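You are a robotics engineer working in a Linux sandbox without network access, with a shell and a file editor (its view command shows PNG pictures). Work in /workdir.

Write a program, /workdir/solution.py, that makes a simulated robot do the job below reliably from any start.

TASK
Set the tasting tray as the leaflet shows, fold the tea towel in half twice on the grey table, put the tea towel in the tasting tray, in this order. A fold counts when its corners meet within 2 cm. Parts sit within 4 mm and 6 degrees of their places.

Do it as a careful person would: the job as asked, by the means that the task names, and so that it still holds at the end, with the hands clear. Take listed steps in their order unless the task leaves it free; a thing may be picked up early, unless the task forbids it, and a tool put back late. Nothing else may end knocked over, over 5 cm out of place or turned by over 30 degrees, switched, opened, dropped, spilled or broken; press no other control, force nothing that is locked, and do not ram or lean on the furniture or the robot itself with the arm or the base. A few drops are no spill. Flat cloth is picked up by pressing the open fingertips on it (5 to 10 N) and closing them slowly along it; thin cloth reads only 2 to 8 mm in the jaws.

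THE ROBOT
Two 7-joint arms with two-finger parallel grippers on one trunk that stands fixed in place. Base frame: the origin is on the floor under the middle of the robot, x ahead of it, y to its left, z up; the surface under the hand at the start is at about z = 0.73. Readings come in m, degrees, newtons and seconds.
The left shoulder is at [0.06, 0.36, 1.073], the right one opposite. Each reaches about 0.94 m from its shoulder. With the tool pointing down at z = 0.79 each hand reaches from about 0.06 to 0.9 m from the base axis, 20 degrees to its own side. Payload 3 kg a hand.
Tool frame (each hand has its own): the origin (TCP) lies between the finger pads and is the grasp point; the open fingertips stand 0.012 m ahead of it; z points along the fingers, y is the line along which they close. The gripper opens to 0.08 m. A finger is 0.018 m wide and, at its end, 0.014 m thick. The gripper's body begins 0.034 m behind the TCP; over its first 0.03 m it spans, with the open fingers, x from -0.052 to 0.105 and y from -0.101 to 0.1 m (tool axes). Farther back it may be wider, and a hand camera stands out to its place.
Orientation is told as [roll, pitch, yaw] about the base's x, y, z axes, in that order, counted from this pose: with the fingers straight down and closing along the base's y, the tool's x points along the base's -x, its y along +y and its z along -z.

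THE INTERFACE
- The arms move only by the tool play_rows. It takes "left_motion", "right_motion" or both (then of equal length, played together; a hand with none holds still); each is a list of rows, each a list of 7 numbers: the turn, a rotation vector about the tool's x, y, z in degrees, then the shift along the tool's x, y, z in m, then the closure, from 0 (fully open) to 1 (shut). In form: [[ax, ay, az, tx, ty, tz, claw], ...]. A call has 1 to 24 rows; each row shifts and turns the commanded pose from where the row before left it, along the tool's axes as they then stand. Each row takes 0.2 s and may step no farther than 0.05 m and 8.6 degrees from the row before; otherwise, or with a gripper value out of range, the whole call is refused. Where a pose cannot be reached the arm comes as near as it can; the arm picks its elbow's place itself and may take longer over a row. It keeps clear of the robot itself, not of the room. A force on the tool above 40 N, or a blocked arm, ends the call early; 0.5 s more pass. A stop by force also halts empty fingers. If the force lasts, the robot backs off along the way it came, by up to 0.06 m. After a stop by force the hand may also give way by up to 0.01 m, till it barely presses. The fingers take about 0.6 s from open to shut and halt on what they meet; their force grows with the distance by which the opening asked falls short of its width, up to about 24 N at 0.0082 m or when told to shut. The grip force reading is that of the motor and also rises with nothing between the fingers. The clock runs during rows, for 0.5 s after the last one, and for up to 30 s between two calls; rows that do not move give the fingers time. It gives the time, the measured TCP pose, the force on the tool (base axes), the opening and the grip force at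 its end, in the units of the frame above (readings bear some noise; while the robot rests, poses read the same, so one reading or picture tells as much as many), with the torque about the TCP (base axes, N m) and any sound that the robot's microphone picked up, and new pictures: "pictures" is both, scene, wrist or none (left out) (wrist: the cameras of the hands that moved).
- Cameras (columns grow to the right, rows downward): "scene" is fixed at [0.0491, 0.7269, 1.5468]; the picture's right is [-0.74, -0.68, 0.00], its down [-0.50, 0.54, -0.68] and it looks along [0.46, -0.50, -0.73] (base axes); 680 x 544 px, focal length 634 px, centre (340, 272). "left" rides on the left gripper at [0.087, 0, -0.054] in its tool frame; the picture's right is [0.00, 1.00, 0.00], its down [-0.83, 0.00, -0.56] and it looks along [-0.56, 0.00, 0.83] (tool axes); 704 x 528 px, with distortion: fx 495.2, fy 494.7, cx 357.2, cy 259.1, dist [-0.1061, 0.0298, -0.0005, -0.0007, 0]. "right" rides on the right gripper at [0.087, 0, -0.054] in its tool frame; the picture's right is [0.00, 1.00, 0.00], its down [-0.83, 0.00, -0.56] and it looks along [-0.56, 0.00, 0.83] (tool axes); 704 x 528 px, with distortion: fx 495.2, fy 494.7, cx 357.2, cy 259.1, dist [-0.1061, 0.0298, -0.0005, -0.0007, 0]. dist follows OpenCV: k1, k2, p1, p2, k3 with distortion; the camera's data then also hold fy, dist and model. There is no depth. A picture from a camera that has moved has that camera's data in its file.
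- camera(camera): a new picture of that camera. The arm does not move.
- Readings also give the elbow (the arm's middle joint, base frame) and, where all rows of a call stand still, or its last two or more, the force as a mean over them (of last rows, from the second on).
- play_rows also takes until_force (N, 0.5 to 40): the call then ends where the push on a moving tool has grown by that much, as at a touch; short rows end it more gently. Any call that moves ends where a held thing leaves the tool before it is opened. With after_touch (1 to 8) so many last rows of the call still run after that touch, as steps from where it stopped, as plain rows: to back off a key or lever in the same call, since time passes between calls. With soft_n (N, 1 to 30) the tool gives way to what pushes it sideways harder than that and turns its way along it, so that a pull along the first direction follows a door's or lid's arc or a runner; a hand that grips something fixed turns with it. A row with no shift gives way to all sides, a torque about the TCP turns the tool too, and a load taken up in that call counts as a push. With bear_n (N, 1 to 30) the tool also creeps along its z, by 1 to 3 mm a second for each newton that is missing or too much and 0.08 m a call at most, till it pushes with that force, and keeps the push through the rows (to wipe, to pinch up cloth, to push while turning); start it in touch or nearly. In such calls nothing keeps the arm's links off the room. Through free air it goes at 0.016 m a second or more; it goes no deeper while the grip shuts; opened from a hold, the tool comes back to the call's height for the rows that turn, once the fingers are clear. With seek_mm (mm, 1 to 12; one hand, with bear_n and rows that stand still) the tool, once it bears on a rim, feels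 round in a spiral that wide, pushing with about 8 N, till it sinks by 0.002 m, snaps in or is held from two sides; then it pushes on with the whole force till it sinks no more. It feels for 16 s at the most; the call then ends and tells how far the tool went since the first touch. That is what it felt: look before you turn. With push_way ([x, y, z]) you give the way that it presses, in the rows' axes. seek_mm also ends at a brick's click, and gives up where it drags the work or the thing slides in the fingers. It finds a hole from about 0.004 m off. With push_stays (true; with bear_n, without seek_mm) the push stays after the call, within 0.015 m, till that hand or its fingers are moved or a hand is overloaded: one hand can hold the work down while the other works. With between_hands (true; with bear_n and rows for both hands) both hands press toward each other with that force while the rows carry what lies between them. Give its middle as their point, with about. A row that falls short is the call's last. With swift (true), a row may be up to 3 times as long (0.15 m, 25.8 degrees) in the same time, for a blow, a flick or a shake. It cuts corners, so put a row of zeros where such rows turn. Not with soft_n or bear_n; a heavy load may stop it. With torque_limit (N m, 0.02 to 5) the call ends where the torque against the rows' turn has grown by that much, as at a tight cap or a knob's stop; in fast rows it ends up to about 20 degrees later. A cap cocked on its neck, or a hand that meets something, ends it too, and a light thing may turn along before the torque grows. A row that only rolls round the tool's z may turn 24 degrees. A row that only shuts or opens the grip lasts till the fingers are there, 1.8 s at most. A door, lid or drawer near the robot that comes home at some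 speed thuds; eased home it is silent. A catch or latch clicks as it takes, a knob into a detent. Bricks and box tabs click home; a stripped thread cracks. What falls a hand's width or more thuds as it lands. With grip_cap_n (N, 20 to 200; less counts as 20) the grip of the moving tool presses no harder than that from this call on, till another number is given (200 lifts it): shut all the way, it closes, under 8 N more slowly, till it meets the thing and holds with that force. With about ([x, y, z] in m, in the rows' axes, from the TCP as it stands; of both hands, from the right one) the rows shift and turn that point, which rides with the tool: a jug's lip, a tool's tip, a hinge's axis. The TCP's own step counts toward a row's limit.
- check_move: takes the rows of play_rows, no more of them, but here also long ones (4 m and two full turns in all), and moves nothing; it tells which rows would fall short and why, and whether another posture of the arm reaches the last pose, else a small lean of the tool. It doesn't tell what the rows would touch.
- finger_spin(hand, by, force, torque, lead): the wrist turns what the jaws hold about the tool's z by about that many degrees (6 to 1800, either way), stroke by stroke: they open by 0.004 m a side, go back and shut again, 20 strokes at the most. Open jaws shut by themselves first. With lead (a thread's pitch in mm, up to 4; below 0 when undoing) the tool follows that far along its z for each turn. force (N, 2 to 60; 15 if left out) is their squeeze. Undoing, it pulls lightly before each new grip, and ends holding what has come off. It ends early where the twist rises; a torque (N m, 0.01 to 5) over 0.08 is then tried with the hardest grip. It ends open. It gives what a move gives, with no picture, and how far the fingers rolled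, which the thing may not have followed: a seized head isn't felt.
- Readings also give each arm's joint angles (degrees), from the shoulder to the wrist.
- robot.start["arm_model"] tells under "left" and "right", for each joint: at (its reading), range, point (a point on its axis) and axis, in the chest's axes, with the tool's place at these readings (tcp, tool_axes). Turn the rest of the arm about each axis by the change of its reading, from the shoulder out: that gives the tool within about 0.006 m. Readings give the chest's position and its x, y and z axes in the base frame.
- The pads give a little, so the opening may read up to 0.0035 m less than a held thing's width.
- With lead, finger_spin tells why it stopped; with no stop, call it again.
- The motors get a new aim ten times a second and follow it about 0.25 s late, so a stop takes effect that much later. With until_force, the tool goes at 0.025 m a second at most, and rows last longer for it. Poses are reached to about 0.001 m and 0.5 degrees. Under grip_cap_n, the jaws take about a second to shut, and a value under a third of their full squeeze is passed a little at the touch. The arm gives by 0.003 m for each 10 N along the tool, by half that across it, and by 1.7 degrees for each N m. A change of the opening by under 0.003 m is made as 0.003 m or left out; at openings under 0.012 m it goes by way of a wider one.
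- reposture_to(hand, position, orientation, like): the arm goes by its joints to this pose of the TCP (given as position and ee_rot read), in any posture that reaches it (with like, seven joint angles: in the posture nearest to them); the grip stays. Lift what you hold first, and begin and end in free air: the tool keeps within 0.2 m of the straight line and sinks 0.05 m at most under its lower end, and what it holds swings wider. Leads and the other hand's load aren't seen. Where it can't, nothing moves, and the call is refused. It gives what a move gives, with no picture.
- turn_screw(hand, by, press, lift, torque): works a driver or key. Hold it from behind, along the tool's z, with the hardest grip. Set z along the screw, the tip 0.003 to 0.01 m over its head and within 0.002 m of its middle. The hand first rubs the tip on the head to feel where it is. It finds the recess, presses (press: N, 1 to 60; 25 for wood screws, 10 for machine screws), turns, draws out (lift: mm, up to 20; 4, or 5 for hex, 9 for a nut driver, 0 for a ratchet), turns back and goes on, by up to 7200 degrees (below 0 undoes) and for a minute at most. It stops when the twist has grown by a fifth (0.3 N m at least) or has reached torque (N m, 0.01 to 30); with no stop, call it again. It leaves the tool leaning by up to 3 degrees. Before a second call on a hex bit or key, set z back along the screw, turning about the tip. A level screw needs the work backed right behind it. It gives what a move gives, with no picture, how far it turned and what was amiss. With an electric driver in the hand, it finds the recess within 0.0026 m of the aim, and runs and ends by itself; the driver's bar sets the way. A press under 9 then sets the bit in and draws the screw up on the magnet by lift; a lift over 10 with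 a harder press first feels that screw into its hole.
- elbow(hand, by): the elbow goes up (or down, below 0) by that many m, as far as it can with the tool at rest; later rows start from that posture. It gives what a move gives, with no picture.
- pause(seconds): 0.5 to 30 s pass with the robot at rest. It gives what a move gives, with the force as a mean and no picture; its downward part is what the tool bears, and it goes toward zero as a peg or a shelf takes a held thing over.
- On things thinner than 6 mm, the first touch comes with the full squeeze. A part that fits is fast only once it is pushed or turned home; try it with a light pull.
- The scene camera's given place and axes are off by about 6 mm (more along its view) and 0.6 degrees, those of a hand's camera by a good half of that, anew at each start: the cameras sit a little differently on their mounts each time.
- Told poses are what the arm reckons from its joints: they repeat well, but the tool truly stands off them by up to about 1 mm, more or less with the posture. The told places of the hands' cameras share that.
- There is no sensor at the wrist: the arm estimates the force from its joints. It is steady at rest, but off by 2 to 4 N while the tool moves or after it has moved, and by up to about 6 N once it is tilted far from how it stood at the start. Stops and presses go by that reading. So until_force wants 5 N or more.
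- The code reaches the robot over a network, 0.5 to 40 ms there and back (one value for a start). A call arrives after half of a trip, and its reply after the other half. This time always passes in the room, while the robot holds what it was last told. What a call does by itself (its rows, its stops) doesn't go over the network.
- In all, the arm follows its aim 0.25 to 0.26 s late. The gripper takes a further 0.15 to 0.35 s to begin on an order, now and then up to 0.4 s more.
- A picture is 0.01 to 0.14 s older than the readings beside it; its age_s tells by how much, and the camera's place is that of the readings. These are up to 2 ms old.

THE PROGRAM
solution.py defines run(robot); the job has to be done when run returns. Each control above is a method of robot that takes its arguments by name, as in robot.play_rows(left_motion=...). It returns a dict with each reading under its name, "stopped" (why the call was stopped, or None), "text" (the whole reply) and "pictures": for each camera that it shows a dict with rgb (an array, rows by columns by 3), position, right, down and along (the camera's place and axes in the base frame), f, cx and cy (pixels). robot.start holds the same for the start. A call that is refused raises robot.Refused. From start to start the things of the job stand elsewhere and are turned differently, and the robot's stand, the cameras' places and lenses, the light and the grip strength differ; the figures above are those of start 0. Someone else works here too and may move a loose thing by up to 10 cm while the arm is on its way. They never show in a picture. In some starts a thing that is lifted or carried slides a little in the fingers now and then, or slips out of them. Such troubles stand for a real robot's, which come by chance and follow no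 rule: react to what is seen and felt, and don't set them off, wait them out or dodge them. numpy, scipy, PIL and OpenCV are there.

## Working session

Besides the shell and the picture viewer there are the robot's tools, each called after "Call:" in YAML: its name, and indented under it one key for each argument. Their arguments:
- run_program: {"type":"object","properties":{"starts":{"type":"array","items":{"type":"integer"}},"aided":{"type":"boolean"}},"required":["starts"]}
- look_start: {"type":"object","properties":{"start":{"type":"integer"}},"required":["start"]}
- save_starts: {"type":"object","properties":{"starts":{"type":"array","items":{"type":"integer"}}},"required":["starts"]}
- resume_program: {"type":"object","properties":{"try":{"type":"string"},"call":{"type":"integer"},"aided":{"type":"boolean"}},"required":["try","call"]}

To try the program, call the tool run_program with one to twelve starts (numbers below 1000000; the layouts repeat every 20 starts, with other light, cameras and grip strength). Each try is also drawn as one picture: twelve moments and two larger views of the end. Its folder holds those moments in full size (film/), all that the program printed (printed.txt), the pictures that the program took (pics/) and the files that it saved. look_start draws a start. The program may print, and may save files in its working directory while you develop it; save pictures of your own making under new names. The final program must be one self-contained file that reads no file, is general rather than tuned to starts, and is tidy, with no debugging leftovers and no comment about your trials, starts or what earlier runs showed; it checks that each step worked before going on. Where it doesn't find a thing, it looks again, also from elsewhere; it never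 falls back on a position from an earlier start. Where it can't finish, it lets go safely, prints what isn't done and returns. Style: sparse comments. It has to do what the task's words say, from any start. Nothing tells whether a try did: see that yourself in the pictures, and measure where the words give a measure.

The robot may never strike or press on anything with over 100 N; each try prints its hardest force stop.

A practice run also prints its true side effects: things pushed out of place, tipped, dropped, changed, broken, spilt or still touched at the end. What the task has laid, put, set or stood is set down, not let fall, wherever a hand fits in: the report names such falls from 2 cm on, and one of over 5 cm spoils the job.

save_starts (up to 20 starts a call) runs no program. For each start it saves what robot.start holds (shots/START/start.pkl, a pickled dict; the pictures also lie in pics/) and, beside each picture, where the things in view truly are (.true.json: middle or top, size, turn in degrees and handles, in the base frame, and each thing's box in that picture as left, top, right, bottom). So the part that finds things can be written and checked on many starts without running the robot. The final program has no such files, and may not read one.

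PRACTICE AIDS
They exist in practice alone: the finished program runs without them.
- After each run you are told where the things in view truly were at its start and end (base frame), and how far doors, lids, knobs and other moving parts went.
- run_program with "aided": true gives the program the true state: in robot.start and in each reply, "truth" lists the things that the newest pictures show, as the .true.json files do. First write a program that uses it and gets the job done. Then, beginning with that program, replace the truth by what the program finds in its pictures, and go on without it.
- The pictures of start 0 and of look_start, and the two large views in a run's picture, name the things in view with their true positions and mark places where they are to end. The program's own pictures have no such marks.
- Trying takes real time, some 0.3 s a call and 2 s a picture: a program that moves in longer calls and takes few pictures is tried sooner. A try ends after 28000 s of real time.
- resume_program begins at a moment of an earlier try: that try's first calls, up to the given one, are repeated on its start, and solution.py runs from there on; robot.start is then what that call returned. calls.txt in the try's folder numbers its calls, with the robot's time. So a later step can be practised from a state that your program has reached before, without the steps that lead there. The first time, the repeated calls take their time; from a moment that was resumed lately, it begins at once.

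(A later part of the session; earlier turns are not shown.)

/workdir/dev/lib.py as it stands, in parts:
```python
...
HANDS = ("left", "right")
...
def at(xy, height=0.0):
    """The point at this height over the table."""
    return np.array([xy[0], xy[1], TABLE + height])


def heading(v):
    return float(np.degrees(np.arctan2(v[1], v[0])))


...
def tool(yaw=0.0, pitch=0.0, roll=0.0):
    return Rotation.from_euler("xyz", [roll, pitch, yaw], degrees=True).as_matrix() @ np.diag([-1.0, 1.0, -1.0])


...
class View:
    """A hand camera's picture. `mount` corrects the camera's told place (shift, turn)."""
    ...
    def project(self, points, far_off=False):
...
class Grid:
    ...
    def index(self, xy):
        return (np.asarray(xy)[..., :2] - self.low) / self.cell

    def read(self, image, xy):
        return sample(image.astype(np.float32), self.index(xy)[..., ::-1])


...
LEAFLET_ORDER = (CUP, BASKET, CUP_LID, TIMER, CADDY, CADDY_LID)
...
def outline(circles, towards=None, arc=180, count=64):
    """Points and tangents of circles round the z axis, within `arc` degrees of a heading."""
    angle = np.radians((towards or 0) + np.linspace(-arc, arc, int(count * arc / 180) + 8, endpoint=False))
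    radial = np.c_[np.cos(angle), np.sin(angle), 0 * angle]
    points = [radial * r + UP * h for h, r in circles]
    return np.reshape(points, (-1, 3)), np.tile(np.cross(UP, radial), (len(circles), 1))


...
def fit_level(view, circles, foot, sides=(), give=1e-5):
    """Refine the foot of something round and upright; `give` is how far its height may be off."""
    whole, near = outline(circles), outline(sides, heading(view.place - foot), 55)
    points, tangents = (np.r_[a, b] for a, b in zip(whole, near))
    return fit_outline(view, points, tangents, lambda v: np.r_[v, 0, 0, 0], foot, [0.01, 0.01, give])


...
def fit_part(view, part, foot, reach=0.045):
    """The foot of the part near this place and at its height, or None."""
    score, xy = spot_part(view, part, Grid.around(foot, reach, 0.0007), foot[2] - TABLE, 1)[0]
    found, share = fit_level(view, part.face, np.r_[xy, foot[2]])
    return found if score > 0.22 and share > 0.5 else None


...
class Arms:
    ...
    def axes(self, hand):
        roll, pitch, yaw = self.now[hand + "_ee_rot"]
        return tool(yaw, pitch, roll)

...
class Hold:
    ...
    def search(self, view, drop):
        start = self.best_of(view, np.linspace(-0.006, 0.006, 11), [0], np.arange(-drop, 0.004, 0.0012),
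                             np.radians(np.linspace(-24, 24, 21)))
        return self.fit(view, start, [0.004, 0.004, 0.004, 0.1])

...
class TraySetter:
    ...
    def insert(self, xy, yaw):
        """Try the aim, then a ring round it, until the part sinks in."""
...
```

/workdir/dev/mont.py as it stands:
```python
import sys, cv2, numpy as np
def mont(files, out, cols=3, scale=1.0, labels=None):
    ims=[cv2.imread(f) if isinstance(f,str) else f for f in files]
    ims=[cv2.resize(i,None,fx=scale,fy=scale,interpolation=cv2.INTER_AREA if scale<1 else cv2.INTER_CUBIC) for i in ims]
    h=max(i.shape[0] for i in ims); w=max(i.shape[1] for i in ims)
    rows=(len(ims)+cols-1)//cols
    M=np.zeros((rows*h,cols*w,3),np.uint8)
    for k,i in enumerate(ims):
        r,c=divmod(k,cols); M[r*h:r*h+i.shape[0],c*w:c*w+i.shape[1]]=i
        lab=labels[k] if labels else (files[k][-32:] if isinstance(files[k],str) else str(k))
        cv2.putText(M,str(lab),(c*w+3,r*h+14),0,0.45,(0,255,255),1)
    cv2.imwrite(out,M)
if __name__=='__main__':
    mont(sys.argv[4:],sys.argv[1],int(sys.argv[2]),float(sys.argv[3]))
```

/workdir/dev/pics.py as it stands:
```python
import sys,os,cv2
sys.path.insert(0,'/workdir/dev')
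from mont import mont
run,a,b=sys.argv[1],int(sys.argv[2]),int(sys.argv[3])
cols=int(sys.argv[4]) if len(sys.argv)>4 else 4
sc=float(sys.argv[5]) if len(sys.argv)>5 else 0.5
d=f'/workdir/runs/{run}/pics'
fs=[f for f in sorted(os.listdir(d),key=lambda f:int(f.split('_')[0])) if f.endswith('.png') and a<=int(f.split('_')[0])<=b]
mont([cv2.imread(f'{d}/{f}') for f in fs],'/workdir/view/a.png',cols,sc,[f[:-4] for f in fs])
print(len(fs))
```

View /workdir/view/a.png

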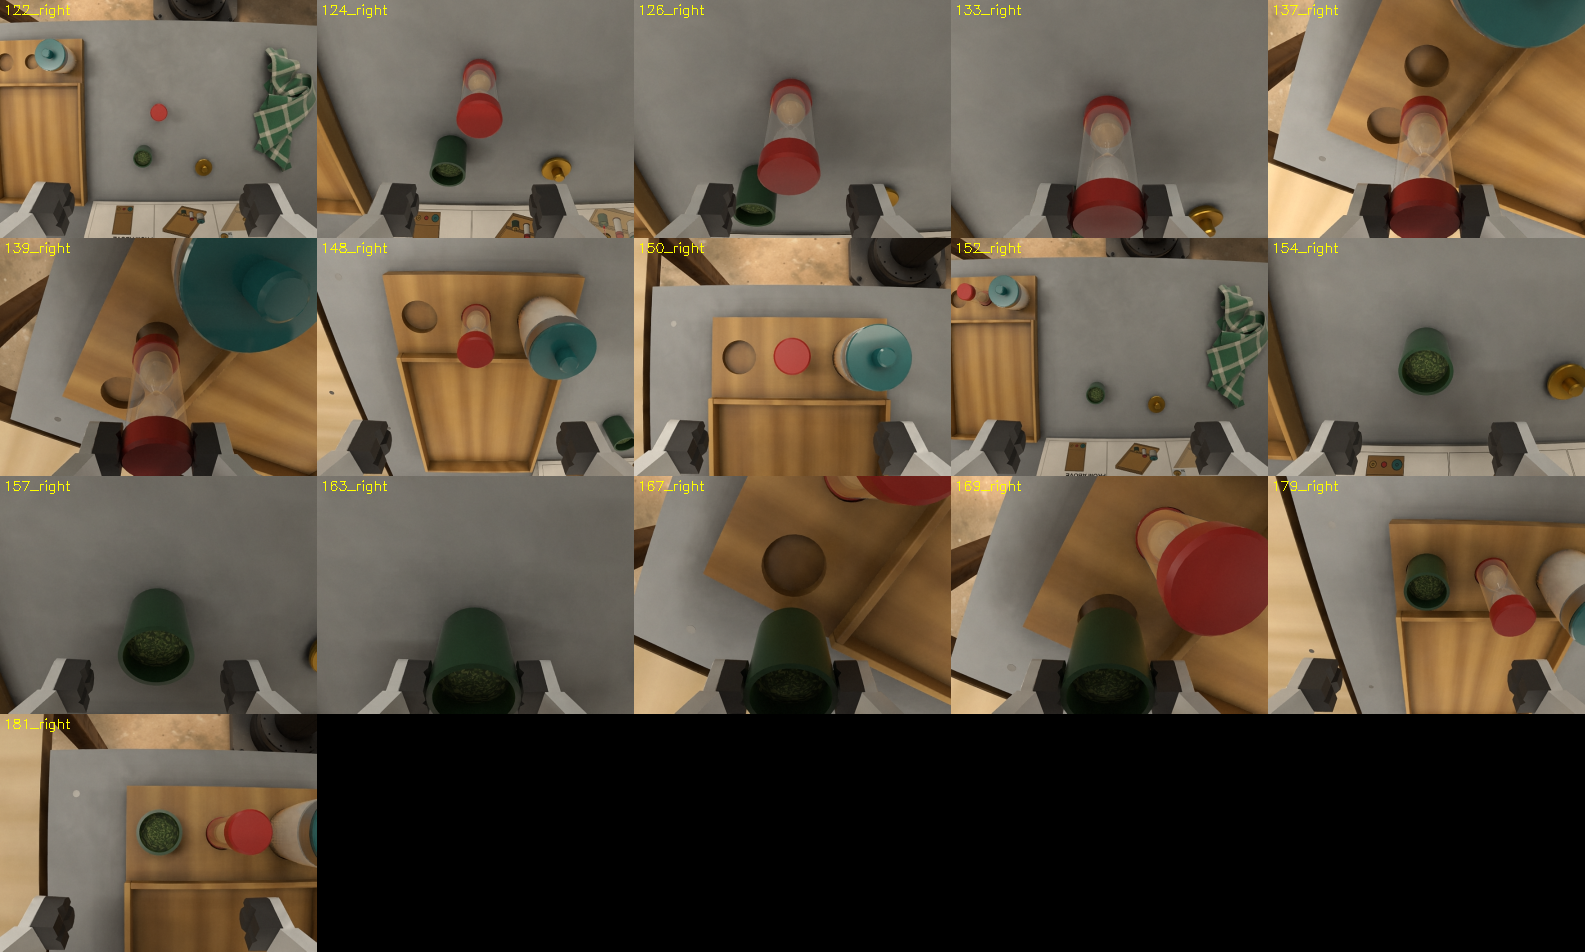

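```bash
cd /workdir && grep -A14 "plan caddy 0" runs/009_start18/log.txt | head -16| cut -c1-170; sed -n 128,146p runs/009_start18/trace.txt | grep -v camera | cut -c1-160;  grep -A14 "plan cup lid" runs/009_start4/log.txt | cut -c1-170; sed -n 86,99p runs/009_start4/trace.txt | grep -v camera | cut -c1-160; grep -B12 -m1 TROUBLE runs/009_start0/log.txt | cut -c1-200 | tail -5
```

```text
 190  153 #123  plan caddy 0.87 10 100 -60
 199  163 #133   grip 0.038 0.9 [-7.2  0.9 42.5] [  1.1   0.1   1.6 -15.7]
 208  171 #137    hold [-5.7  0.2 -9.6 92. ] 0.5 0.9
 208  171 #137   sight [-0.1 -0.2]
 211  173 #139    hold [-5.9  0.4 -7.6 74.4] 0.75 0.9
 214  175 #141   probe [0. 0.] 4.0 [-0.8 -0.3  1.5]
 215  176 #142   home 0.8 [-2.2  0.   3.8]
 221  182 #148   inspect caddy [  4.3  -4.6 -50.3]
 221  182 #148  plan caddy 11.54 10 0 -60
 224  185 #150 TROUBLE the caddy is not where it was {'name': 'leaf caddy', 'centre': [0.41, -0.39, 0.765], 'size': [0.039, 0.039, 0.046], 'yaw': 176.0, 'tilt': 33, 'foot
 231  190 #155 tray 0.53 Tray(row=array([ 0.40630407, -0.31587077]), yaw=-0.5)
 236  194 #159   inspect caddy None
 240  198 #161   parts {'caddy lid': (0.97, [0.486, -0.065])}
 245  200 #163   parts {'caddy lid': (0.95, [0.485, -0.065])}
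 249  204 #165   parts {'caddy': (0.58, [0.411, -0.374]), 'caddy lid': (0.93, [0.485, -0.066])}
--
#128 160.0 play_rows R[6 [-4.3 -0.  24.9] c0.24] p[ 0.464  -0.164   0.7728] r[ -0.2  10.  100.3] f[-2.1  2.2  1.7] w0.0608 g0 {'until_force': 12} 
#129 160.7 play_rows R[1 [-0.1 -0.4 -0.4] c0.24] p[ 0.465  -0.1642  0.7724] r[ 0.3 10.1 99.8] f[-2.3  1.5  1.4] w0.0608 g0 {} 
#130 161.4 play_rows R[1 [-0.4  0.5 -0.9] c0.24] p[ 0.4639 -0.1629  0.7741] r[ -0.2   9.9 100.3] f[-1.3  2.  -0.2] w0.0608 g0 {} 
#131 162.2 play_rows R[1 [ 0.8 -0.3  1.1] c0.24] p[ 0.4643 -0.1641  0.7729] r[-0.2  9.9 99.7] f[-0.5  3.1 -0.9] w0.0608 g0 {} 
#132 163.3 play_rows R[1 [0. 0. 0.] c1.00] p[ 0.4643 -0.1641  0.7731] r[-0.1  9.9 99.7] f[-0.3  2.8 -0.8] w0.0380 g31 {} 
#134 164.4 play_rows R[2 [  2.1  -0.  -11.8] c1.00] p[ 0.4649 -0.164   0.785 ] r[-0.2  9.9 99.6] f[-1.8  0.5 -0.7] w0.0380 g31 {} 
#135 169.8 play_rows R[24 [ 122.9 -143.5  -79.8] c1.00] p[ 0.4281 -0.4047  0.8852] r[ -0.2   9.7 -51.6] f[-1.1  3.3  1.2] w0.0376 g32 {} 
#136 171.3 play_rows R[5 [-21.3  -9.3  71.3] c1.00] p[ 0.4256 -0.4181  0.8111] r[ -0.3   9.8 -59.6] f[-0.7  0.8  1.2] w0.0376 g31 {} 
#138 172.7 play_rows R[2 [41.3  0.4  5.1] c1.00] p[ 0.4047 -0.3814  0.8125] r[ -0.2   4.2 -60.2] f[-1.3  0.4 -0.3] w0.0376 g31 {} 
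#140 173.8 play_rows R[1 [6.  0.4 5.3] c1.00] p[ 0.4024 -0.3759  0.8076] r[ -0.2   0.6 -59.8] f[-1.8  0.9  1.9] w0.0376 g31 {} 
#141 174.9 play_rows R[3 [ 0.4 -0.3  7. ] c1.00] p[ 0.4016 -0.3757  0.8006] r[ -0.2   0.2 -60.4] f[-0.8 -0.3  1.5] w0.0376 g31 {} 
#142 176.1 play_rows R[3 [-0.  0.  6.] c1.00] p[ 0.4015 -0.3759  0.7954] r[ -0.1   0.3 -59.9] f[-2.2  0.   3.8] w0.0376 g31 {'until_force': 9} 
#143 177.0 play_rows R[1 [0. 0. 0.] c0.38] p[ 0.4016 -0.3759  0.7954] r[  0.    0.8 -59.9] f[-0.2  0.7  0.6] w0.0494 g0 {} 
#144 178.1 play_rows R[3 [  0.7  -0.  -50. ] c0.38] p[ 0.4018 -0.3756  0.8444] r[ -0.1   0.7 -59.9] f[-2.6  0.9 -2.5] w0.0494 g0 {} 
#145 180.8 play_rows R[10 [ -8.3  -7.5 -43.6] c0.00] p[ 0.4061 -0.3875  0.8884] r[-0.1  9.6  0.3] f[-3.2  1.5  1.7] w0.0794 g0 {} 
 137  110 #80  plan cup lid 0.02 0 0 0
 145  118 #88   grip 0.0151 0.85 [-3.  -1.5 24.4] [  1.1  -0.    1.2 -48.2]
 150  123 #91    hold [  4.1   0.1   3.6 -73.6] 0.87 0.85
 150  123 #91   sight [ 1.5 -0.4]
 152  124 #93    hold [   5.2    0.     5.8 -154.3] 0.73 0.85
 158  128 #97   probe [0. 0.] -4.3 [-0.7  0.1  4.2]
 161  129 #99    hold [ -2.9  -0.4  -4.6 -42.3] 0.83 0.85
 164  131 #101   probe [1.6 0. ] 0.4 [ 0.3 -0.1  8.7]
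 166  132 #103    hold [-2.8  0.5 -2.7 42.1] 0.86 0.85
 170  134 #105   probe [0.8 1.4] 3.7 [-0.6  1.8  0.8]
 172  135 #106   home 3.1 [-0.1  1.7  0.7]
 178  140 #112   inspect cup lid [-2.2  2.4 -1.6]
 181  143 #114   parts {'sand timer': (0.94, [0.49, -0.113]), 'caddy': (0.93, [0.394, -0.098]), 'caddy lid': (0.94, [0.576, -0.081])}
 181  143 #114  plan sand timer 0.3 0 0 -60
 190  152 #123   grip 0.031 0.64 [-0.6 -1.2 81.1] [  4.2  -0.2   4.2 -23.8]
#86 116.7 play_rows R[1 [-0.  -0.1 -0.2] c0.54] p[0.5827 0.0737 0.7544] r[ 0.   0.4 -0.3] f[-0.3  0.2 -0.1] w0.0366 g0 {} 
#87 117.9 play_rows R[1 [0. 0. 0.] c1.00] p[0.5827 0.0737 0.7544] r[ 0.   0.4 -0.3] f[-0.6  0.3 -0.1] w0.0151 g34 {} 
#89 119.0 play_rows R[2 [  0.1   0.  -12. ] c1.00] p[0.5822 0.0737 0.767 ] r[ 0.   0.4 -0.3] f[ 0.8 -0.7 -2.3] w0.0151 g34 {} 
#90 122.8 play_rows R[16 [ 120.1 -326.8  -89.6] c1.00] p[ 0.4628 -0.2531  0.8573] r[-0.3  0.1  0.2] f[-1.   1.5 -0.6] w0.0151 g34 {} 
#92 124.2 play_rows R[3 [49.5  0.1  9.2] c1.00] p[ 0.4133 -0.2525  0.8494] r[0.  4.7 0.3] f[ 0.4  1.  -0.6] w0.0151 g34 {} 
#94 125.2 play_rows R[2 [-5.8 -0.7 17.2] c1.00] p[ 0.4191 -0.2531  0.8354] r[ 0.8 13.1 -0.3] f[0.9 0.2 9.1] w0.0152 g34 {} 
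#95 126.0 play_rows R[1 [ 1.2 -0.1  4.1] c1.00] p[ 0.4193 -0.2528  0.8352] r[ 0.3 13.2  0. ] f[ 2.1 -1.6 17.6] w0.0152 g34 {} 
#96 126.7 play_rows R[1 [ 1.4 -0.4  4. ] c1.00] p[ 0.4154 -0.2522  0.8325] r[-0.4 13.3  0.2] f[-0.6  2.8 22.5] w0.0152 g34 {} 
#97 128.1 play_rows R[4 [-3.4 -0.9  7.3] c1.00] p[ 0.4169 -0.2518  0.833 ] r[ 0.  13.9  0. ] f[-0.7  0.1  4.2] w0.0151 g34 {} stopped in row 4 (right hand): the
#98 128.8 play_rows R[1 [ 0.2  0.  -0.6] c1.00] p[ 0.4164 -0.2527  0.8329] r[ 0.4 13.6  0. ] f[0.2 1.4 2.2] w0.0151 g34 {}  stops so far: 1, the hardest at 47 N
  44   35 #20 mount left [-3.3  3.8 -4.2  0.8 11.2 -2. ] 0.38 [6, 6, 4]
  52   42 #23   parts {'cup': (0.35, None), 'basket': (0.35, None), 'cup lid': (0.84, [0.759, -0.099]), 'sand timer': (0.92, [0.637, -0.039]), 'caddy': (0.9, [0.551, 0.001]), 'caddy lid': (0.93, [0.56
  57   46 #25   parts {'cup': (0.8, [0.555, -0.081]), 'basket': (0.91, [0.56, -0.083]), 'cup lid': (0.6, [0.761, -0.099]), 'sand timer': (0.9, [0.638, -0.039]), 'caddy': (0.83, [0.552, 0.001]), 'caddy
  57   46 #25  plan cup 0.54 0 -20 0
  60   51 #27 TROUBLE the cup is not where it was {'name': 'tasting cup', 'centre': [0.674, 0.085, 0.763], 'size': [0.059, 0.058, 0.066], 'yaw': 1.0, 'tilt': 0, 'foot_top_z': [0.73, 0.796]}
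```

```bash
cd /workdir && python3 dev/pics.py 009_start18 150 178 4 0.6; cp view/a.png view/b.png; python3 dev/pics.py 009_start4 103 135 4 0.6; sed -n 56,61p runs/009_start1/trace.txt | cut -c1-200
```

```text
7
8
#56 80.9 play_rows R[1 [ 0.5 -0.5 -0.4] c0.00] p[ 0.522  -0.1971  0.7848] r[ 0.   0.2 -0.1] f[ 0.8  2.1 -0.4] w0.0798 g0 {} 
#57 82.6 play_rows R[1 [0. 0. 0.] c1.00] p[ 0.5227 -0.1976  0.7857] r[0.2 0.  0. ] f[-0.7  0.6 -0.4] w0.0576 g40 {} 
#58 82.6 camera {'camera': 'right'} 
#59 83.7 play_rows R[2 [  0.   0. -12.] c1.00] p[ 0.5222 -0.1972  0.7969] r[0.2 0.  0. ] f[-0.7  2.5 -2. ] w0.0576 g40 {} 
#60 85.3 play_rows R[8 [  60.6 -151.   -79.3] c1.00] p[ 0.4889 -0.2796  0.8399] r[0.1 0.3 0.2] f[ 1.1  1.4 -1.8] w0.0051 g0 {} stopped in row 5 (right hand): the held thing left the tool; the commande
#61 86.4 play_rows R[1 [0. 0. 0.] c0.79] p[ 0.4889 -0.2795  0.8398] r[0.1 0.3 0.2] f[ 0.6  2.  -1.8] w0.0173 g0 {} 
```

View /workdir/view/b.png

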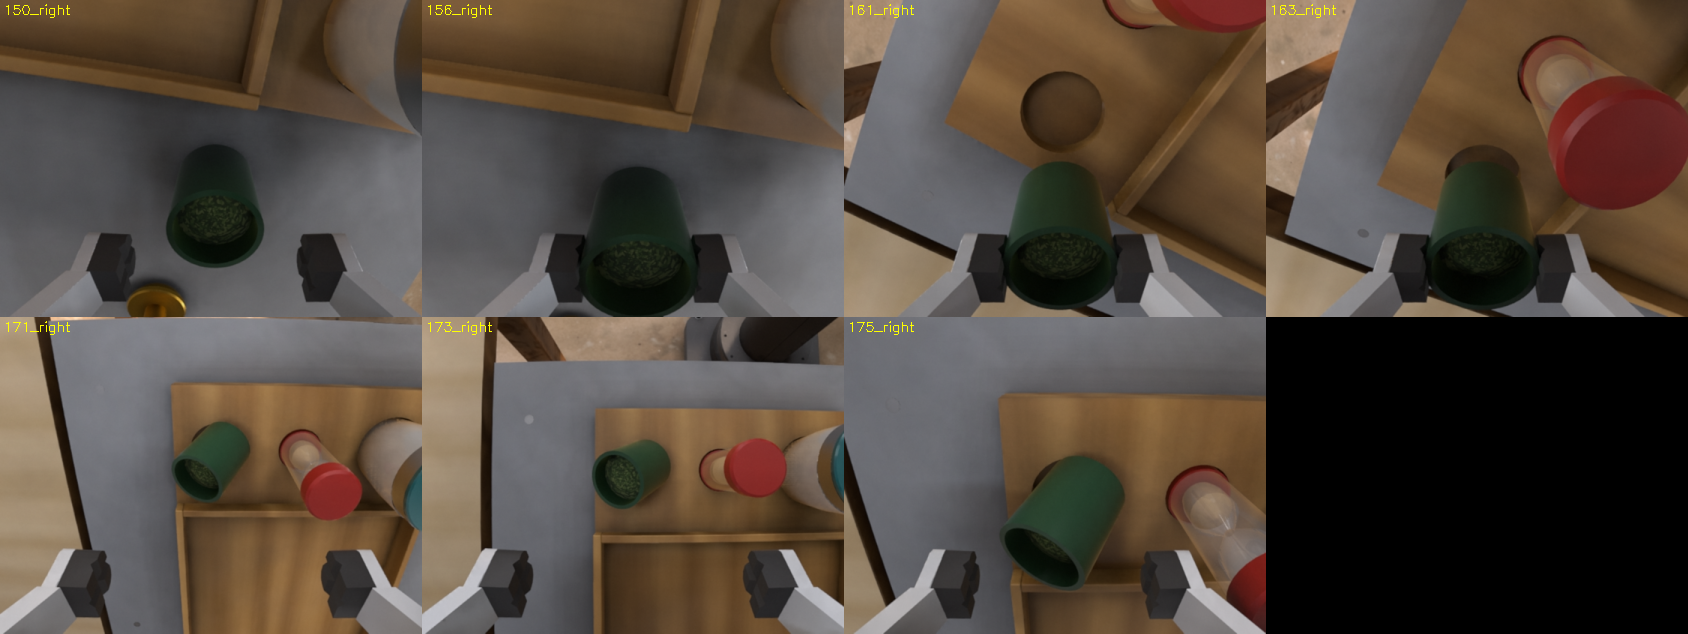

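View /workdir/view/a.png

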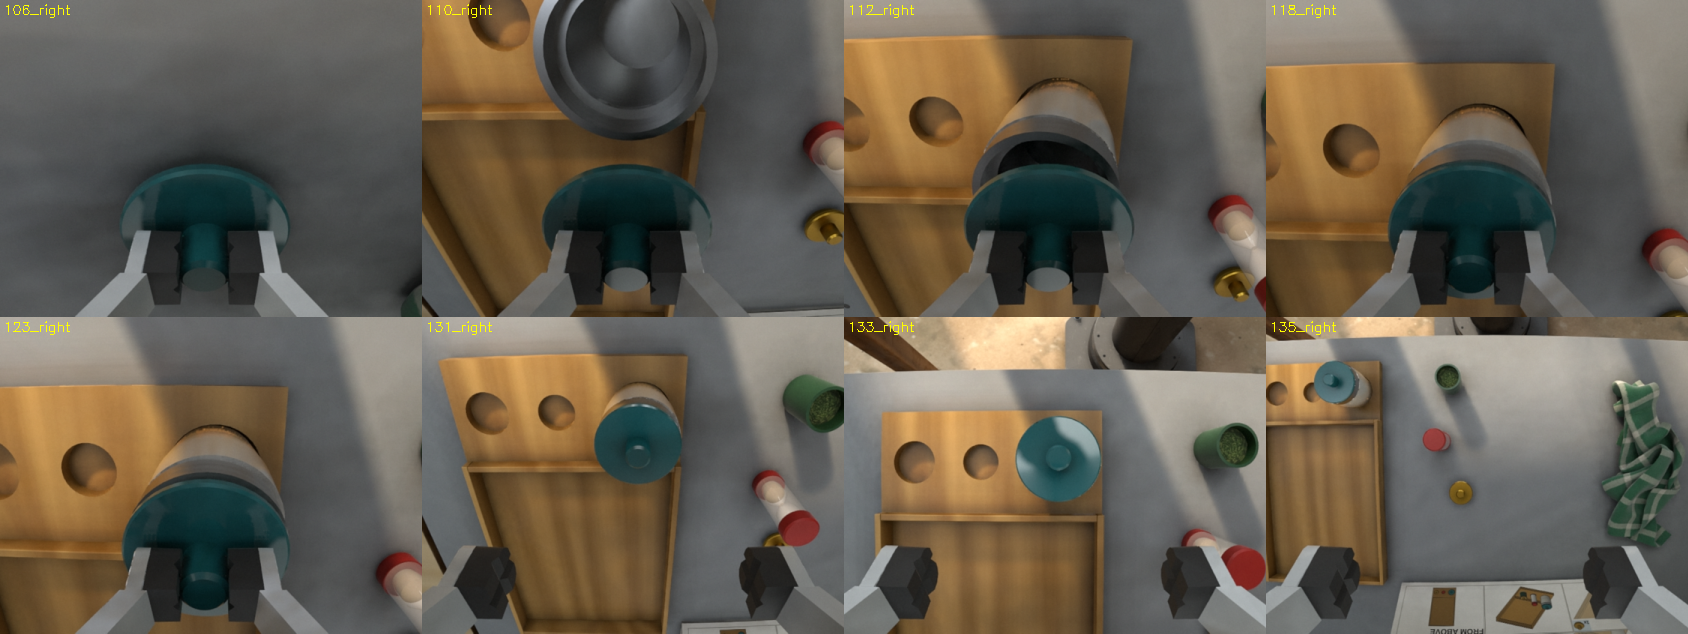

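```bash
cd /workdir && cat runs/009_start4/pics/106_right.json | head -c 700; cat > dev/load.py <<'EOF'
import sys,os,re,json,cv2,numpy as np
sys.path.insert(0,'/workdir/dev')
from lib import *
from mont import mont
np.set_printoptions(precision=1,suppress=True,linewidth=220)
def nums(s): return np.array([float(x) for x in s.replace(',',' ').split()])
class Shot:
    def view(s):
        j=json.load(open(s.file[:-4]+'.json')); j['rgb']=cv2.imread(s.file)[...,::-1]
        return View(j,s.p,tool(s.r[2],s.r[1],s.r[0]),s.w,s.mount)
def load(run):
    d=f'/workdir/runs/{run}'
    fs=[f for f in sorted(os.listdir(d+'/pics'),key=lambda f:int(f.split('_')[0])) if f.endswith('.png') and not f.startswith('000')]
    mount={h:np.zeros(6) for h in HANDS}
    log=open(d+'/log.txt').read().splitlines()
    for l in log:
        m=re.search(r'mount (\w+) \[([^]]*)\]',l)
        if m: mount[m[1]]=nums(m[2])*1e-3
    last={}; out={}
    for l in open(d+'/trace.txt'):
        for m in re.finditer(r'([LR])\[\d+ \[[^]]*\] c[\d.]+\] p\[([^]]*)\] r\[([^]]*)\] f\[[^]]*\] w([\d.]+)',l):
            last['left' if m[1]=='L' else 'right']=(nums(m[2]),nums(m[3]),float(m[4]))
        m=re.match(r"#(\d+) [\d.]+ camera \{'camera': '(\w+)'",l)
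        if m:
            s=Shot(); s.file=f'{d}/pics/{fs.pop(0)}'; s.hand=m[2]
            if m[2] in last:
                s.p,s.r,s.w=last[m[2]]; s.mount=mount[m[2]]; out[int(m[1])]=s
    return out,log
EOF
cat > /tmp/d.py <<'EOF'
import sys; sys.path.insert(0,'/workdir/dev')
from load import *
ims=[]
for run in ('009_start4',):
    S,log=load(run); ks=sorted(S)
    part=None
    for l in log:
        m=re.search(r'plan ([a-z ]+) \d',l)
        if m: part=[p for p in LEAFLET_ORDER if p.name==m[1]][0]
        m=re.search(r'#(\d+)\s+grip',l)
        if m and len(ims)<6:
            k=int(m[1]); v=S[k].view(); pre=S[ks[ks.index(k)-2]].view()
            f=fit_part(pre,part,at(v.tcp)); f=fit_level(pre,part.face,f,part.sides)[0]
            g=f+v.axes[:,1]*((v.tcp-f)@v.axes[:,1])
            im=cv2.resize(np.clip(v.rgb[...,::-1]*1.8,0,255).astype(np.uint8),None,fx=2,fy=2,interpolation=cv2.INTER_CUBIC)
            P=outline(part.face+part.sides,heading(v.place-f),70,50)[0]+g
            for q in (v.project(P)+0.5)*2-0.5: cv2.circle(im,tuple(q.round().astype(int)),1,(0,255,255),-1)
            ims.append(im[400:,400:1000])
mont(ims,'view/a.png',3,1)
EOF
python3 /tmp/d.py
```

```text
{"position": [0.494, 0.073, 0.8074], "right": [0.0053, 1.0, 0.0007], "down": [0.83, -0.0048, 0.5578], "along": [0.5578, -0.0024, -0.83], "f": 495.2, "cx": 357.2, "cy": 259.1, "fy": 494.7, "dist": [-0.1061, 0.0298, -0.0005, -0.0007, 0], "model": "radial", "age_s": 0.02}
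```

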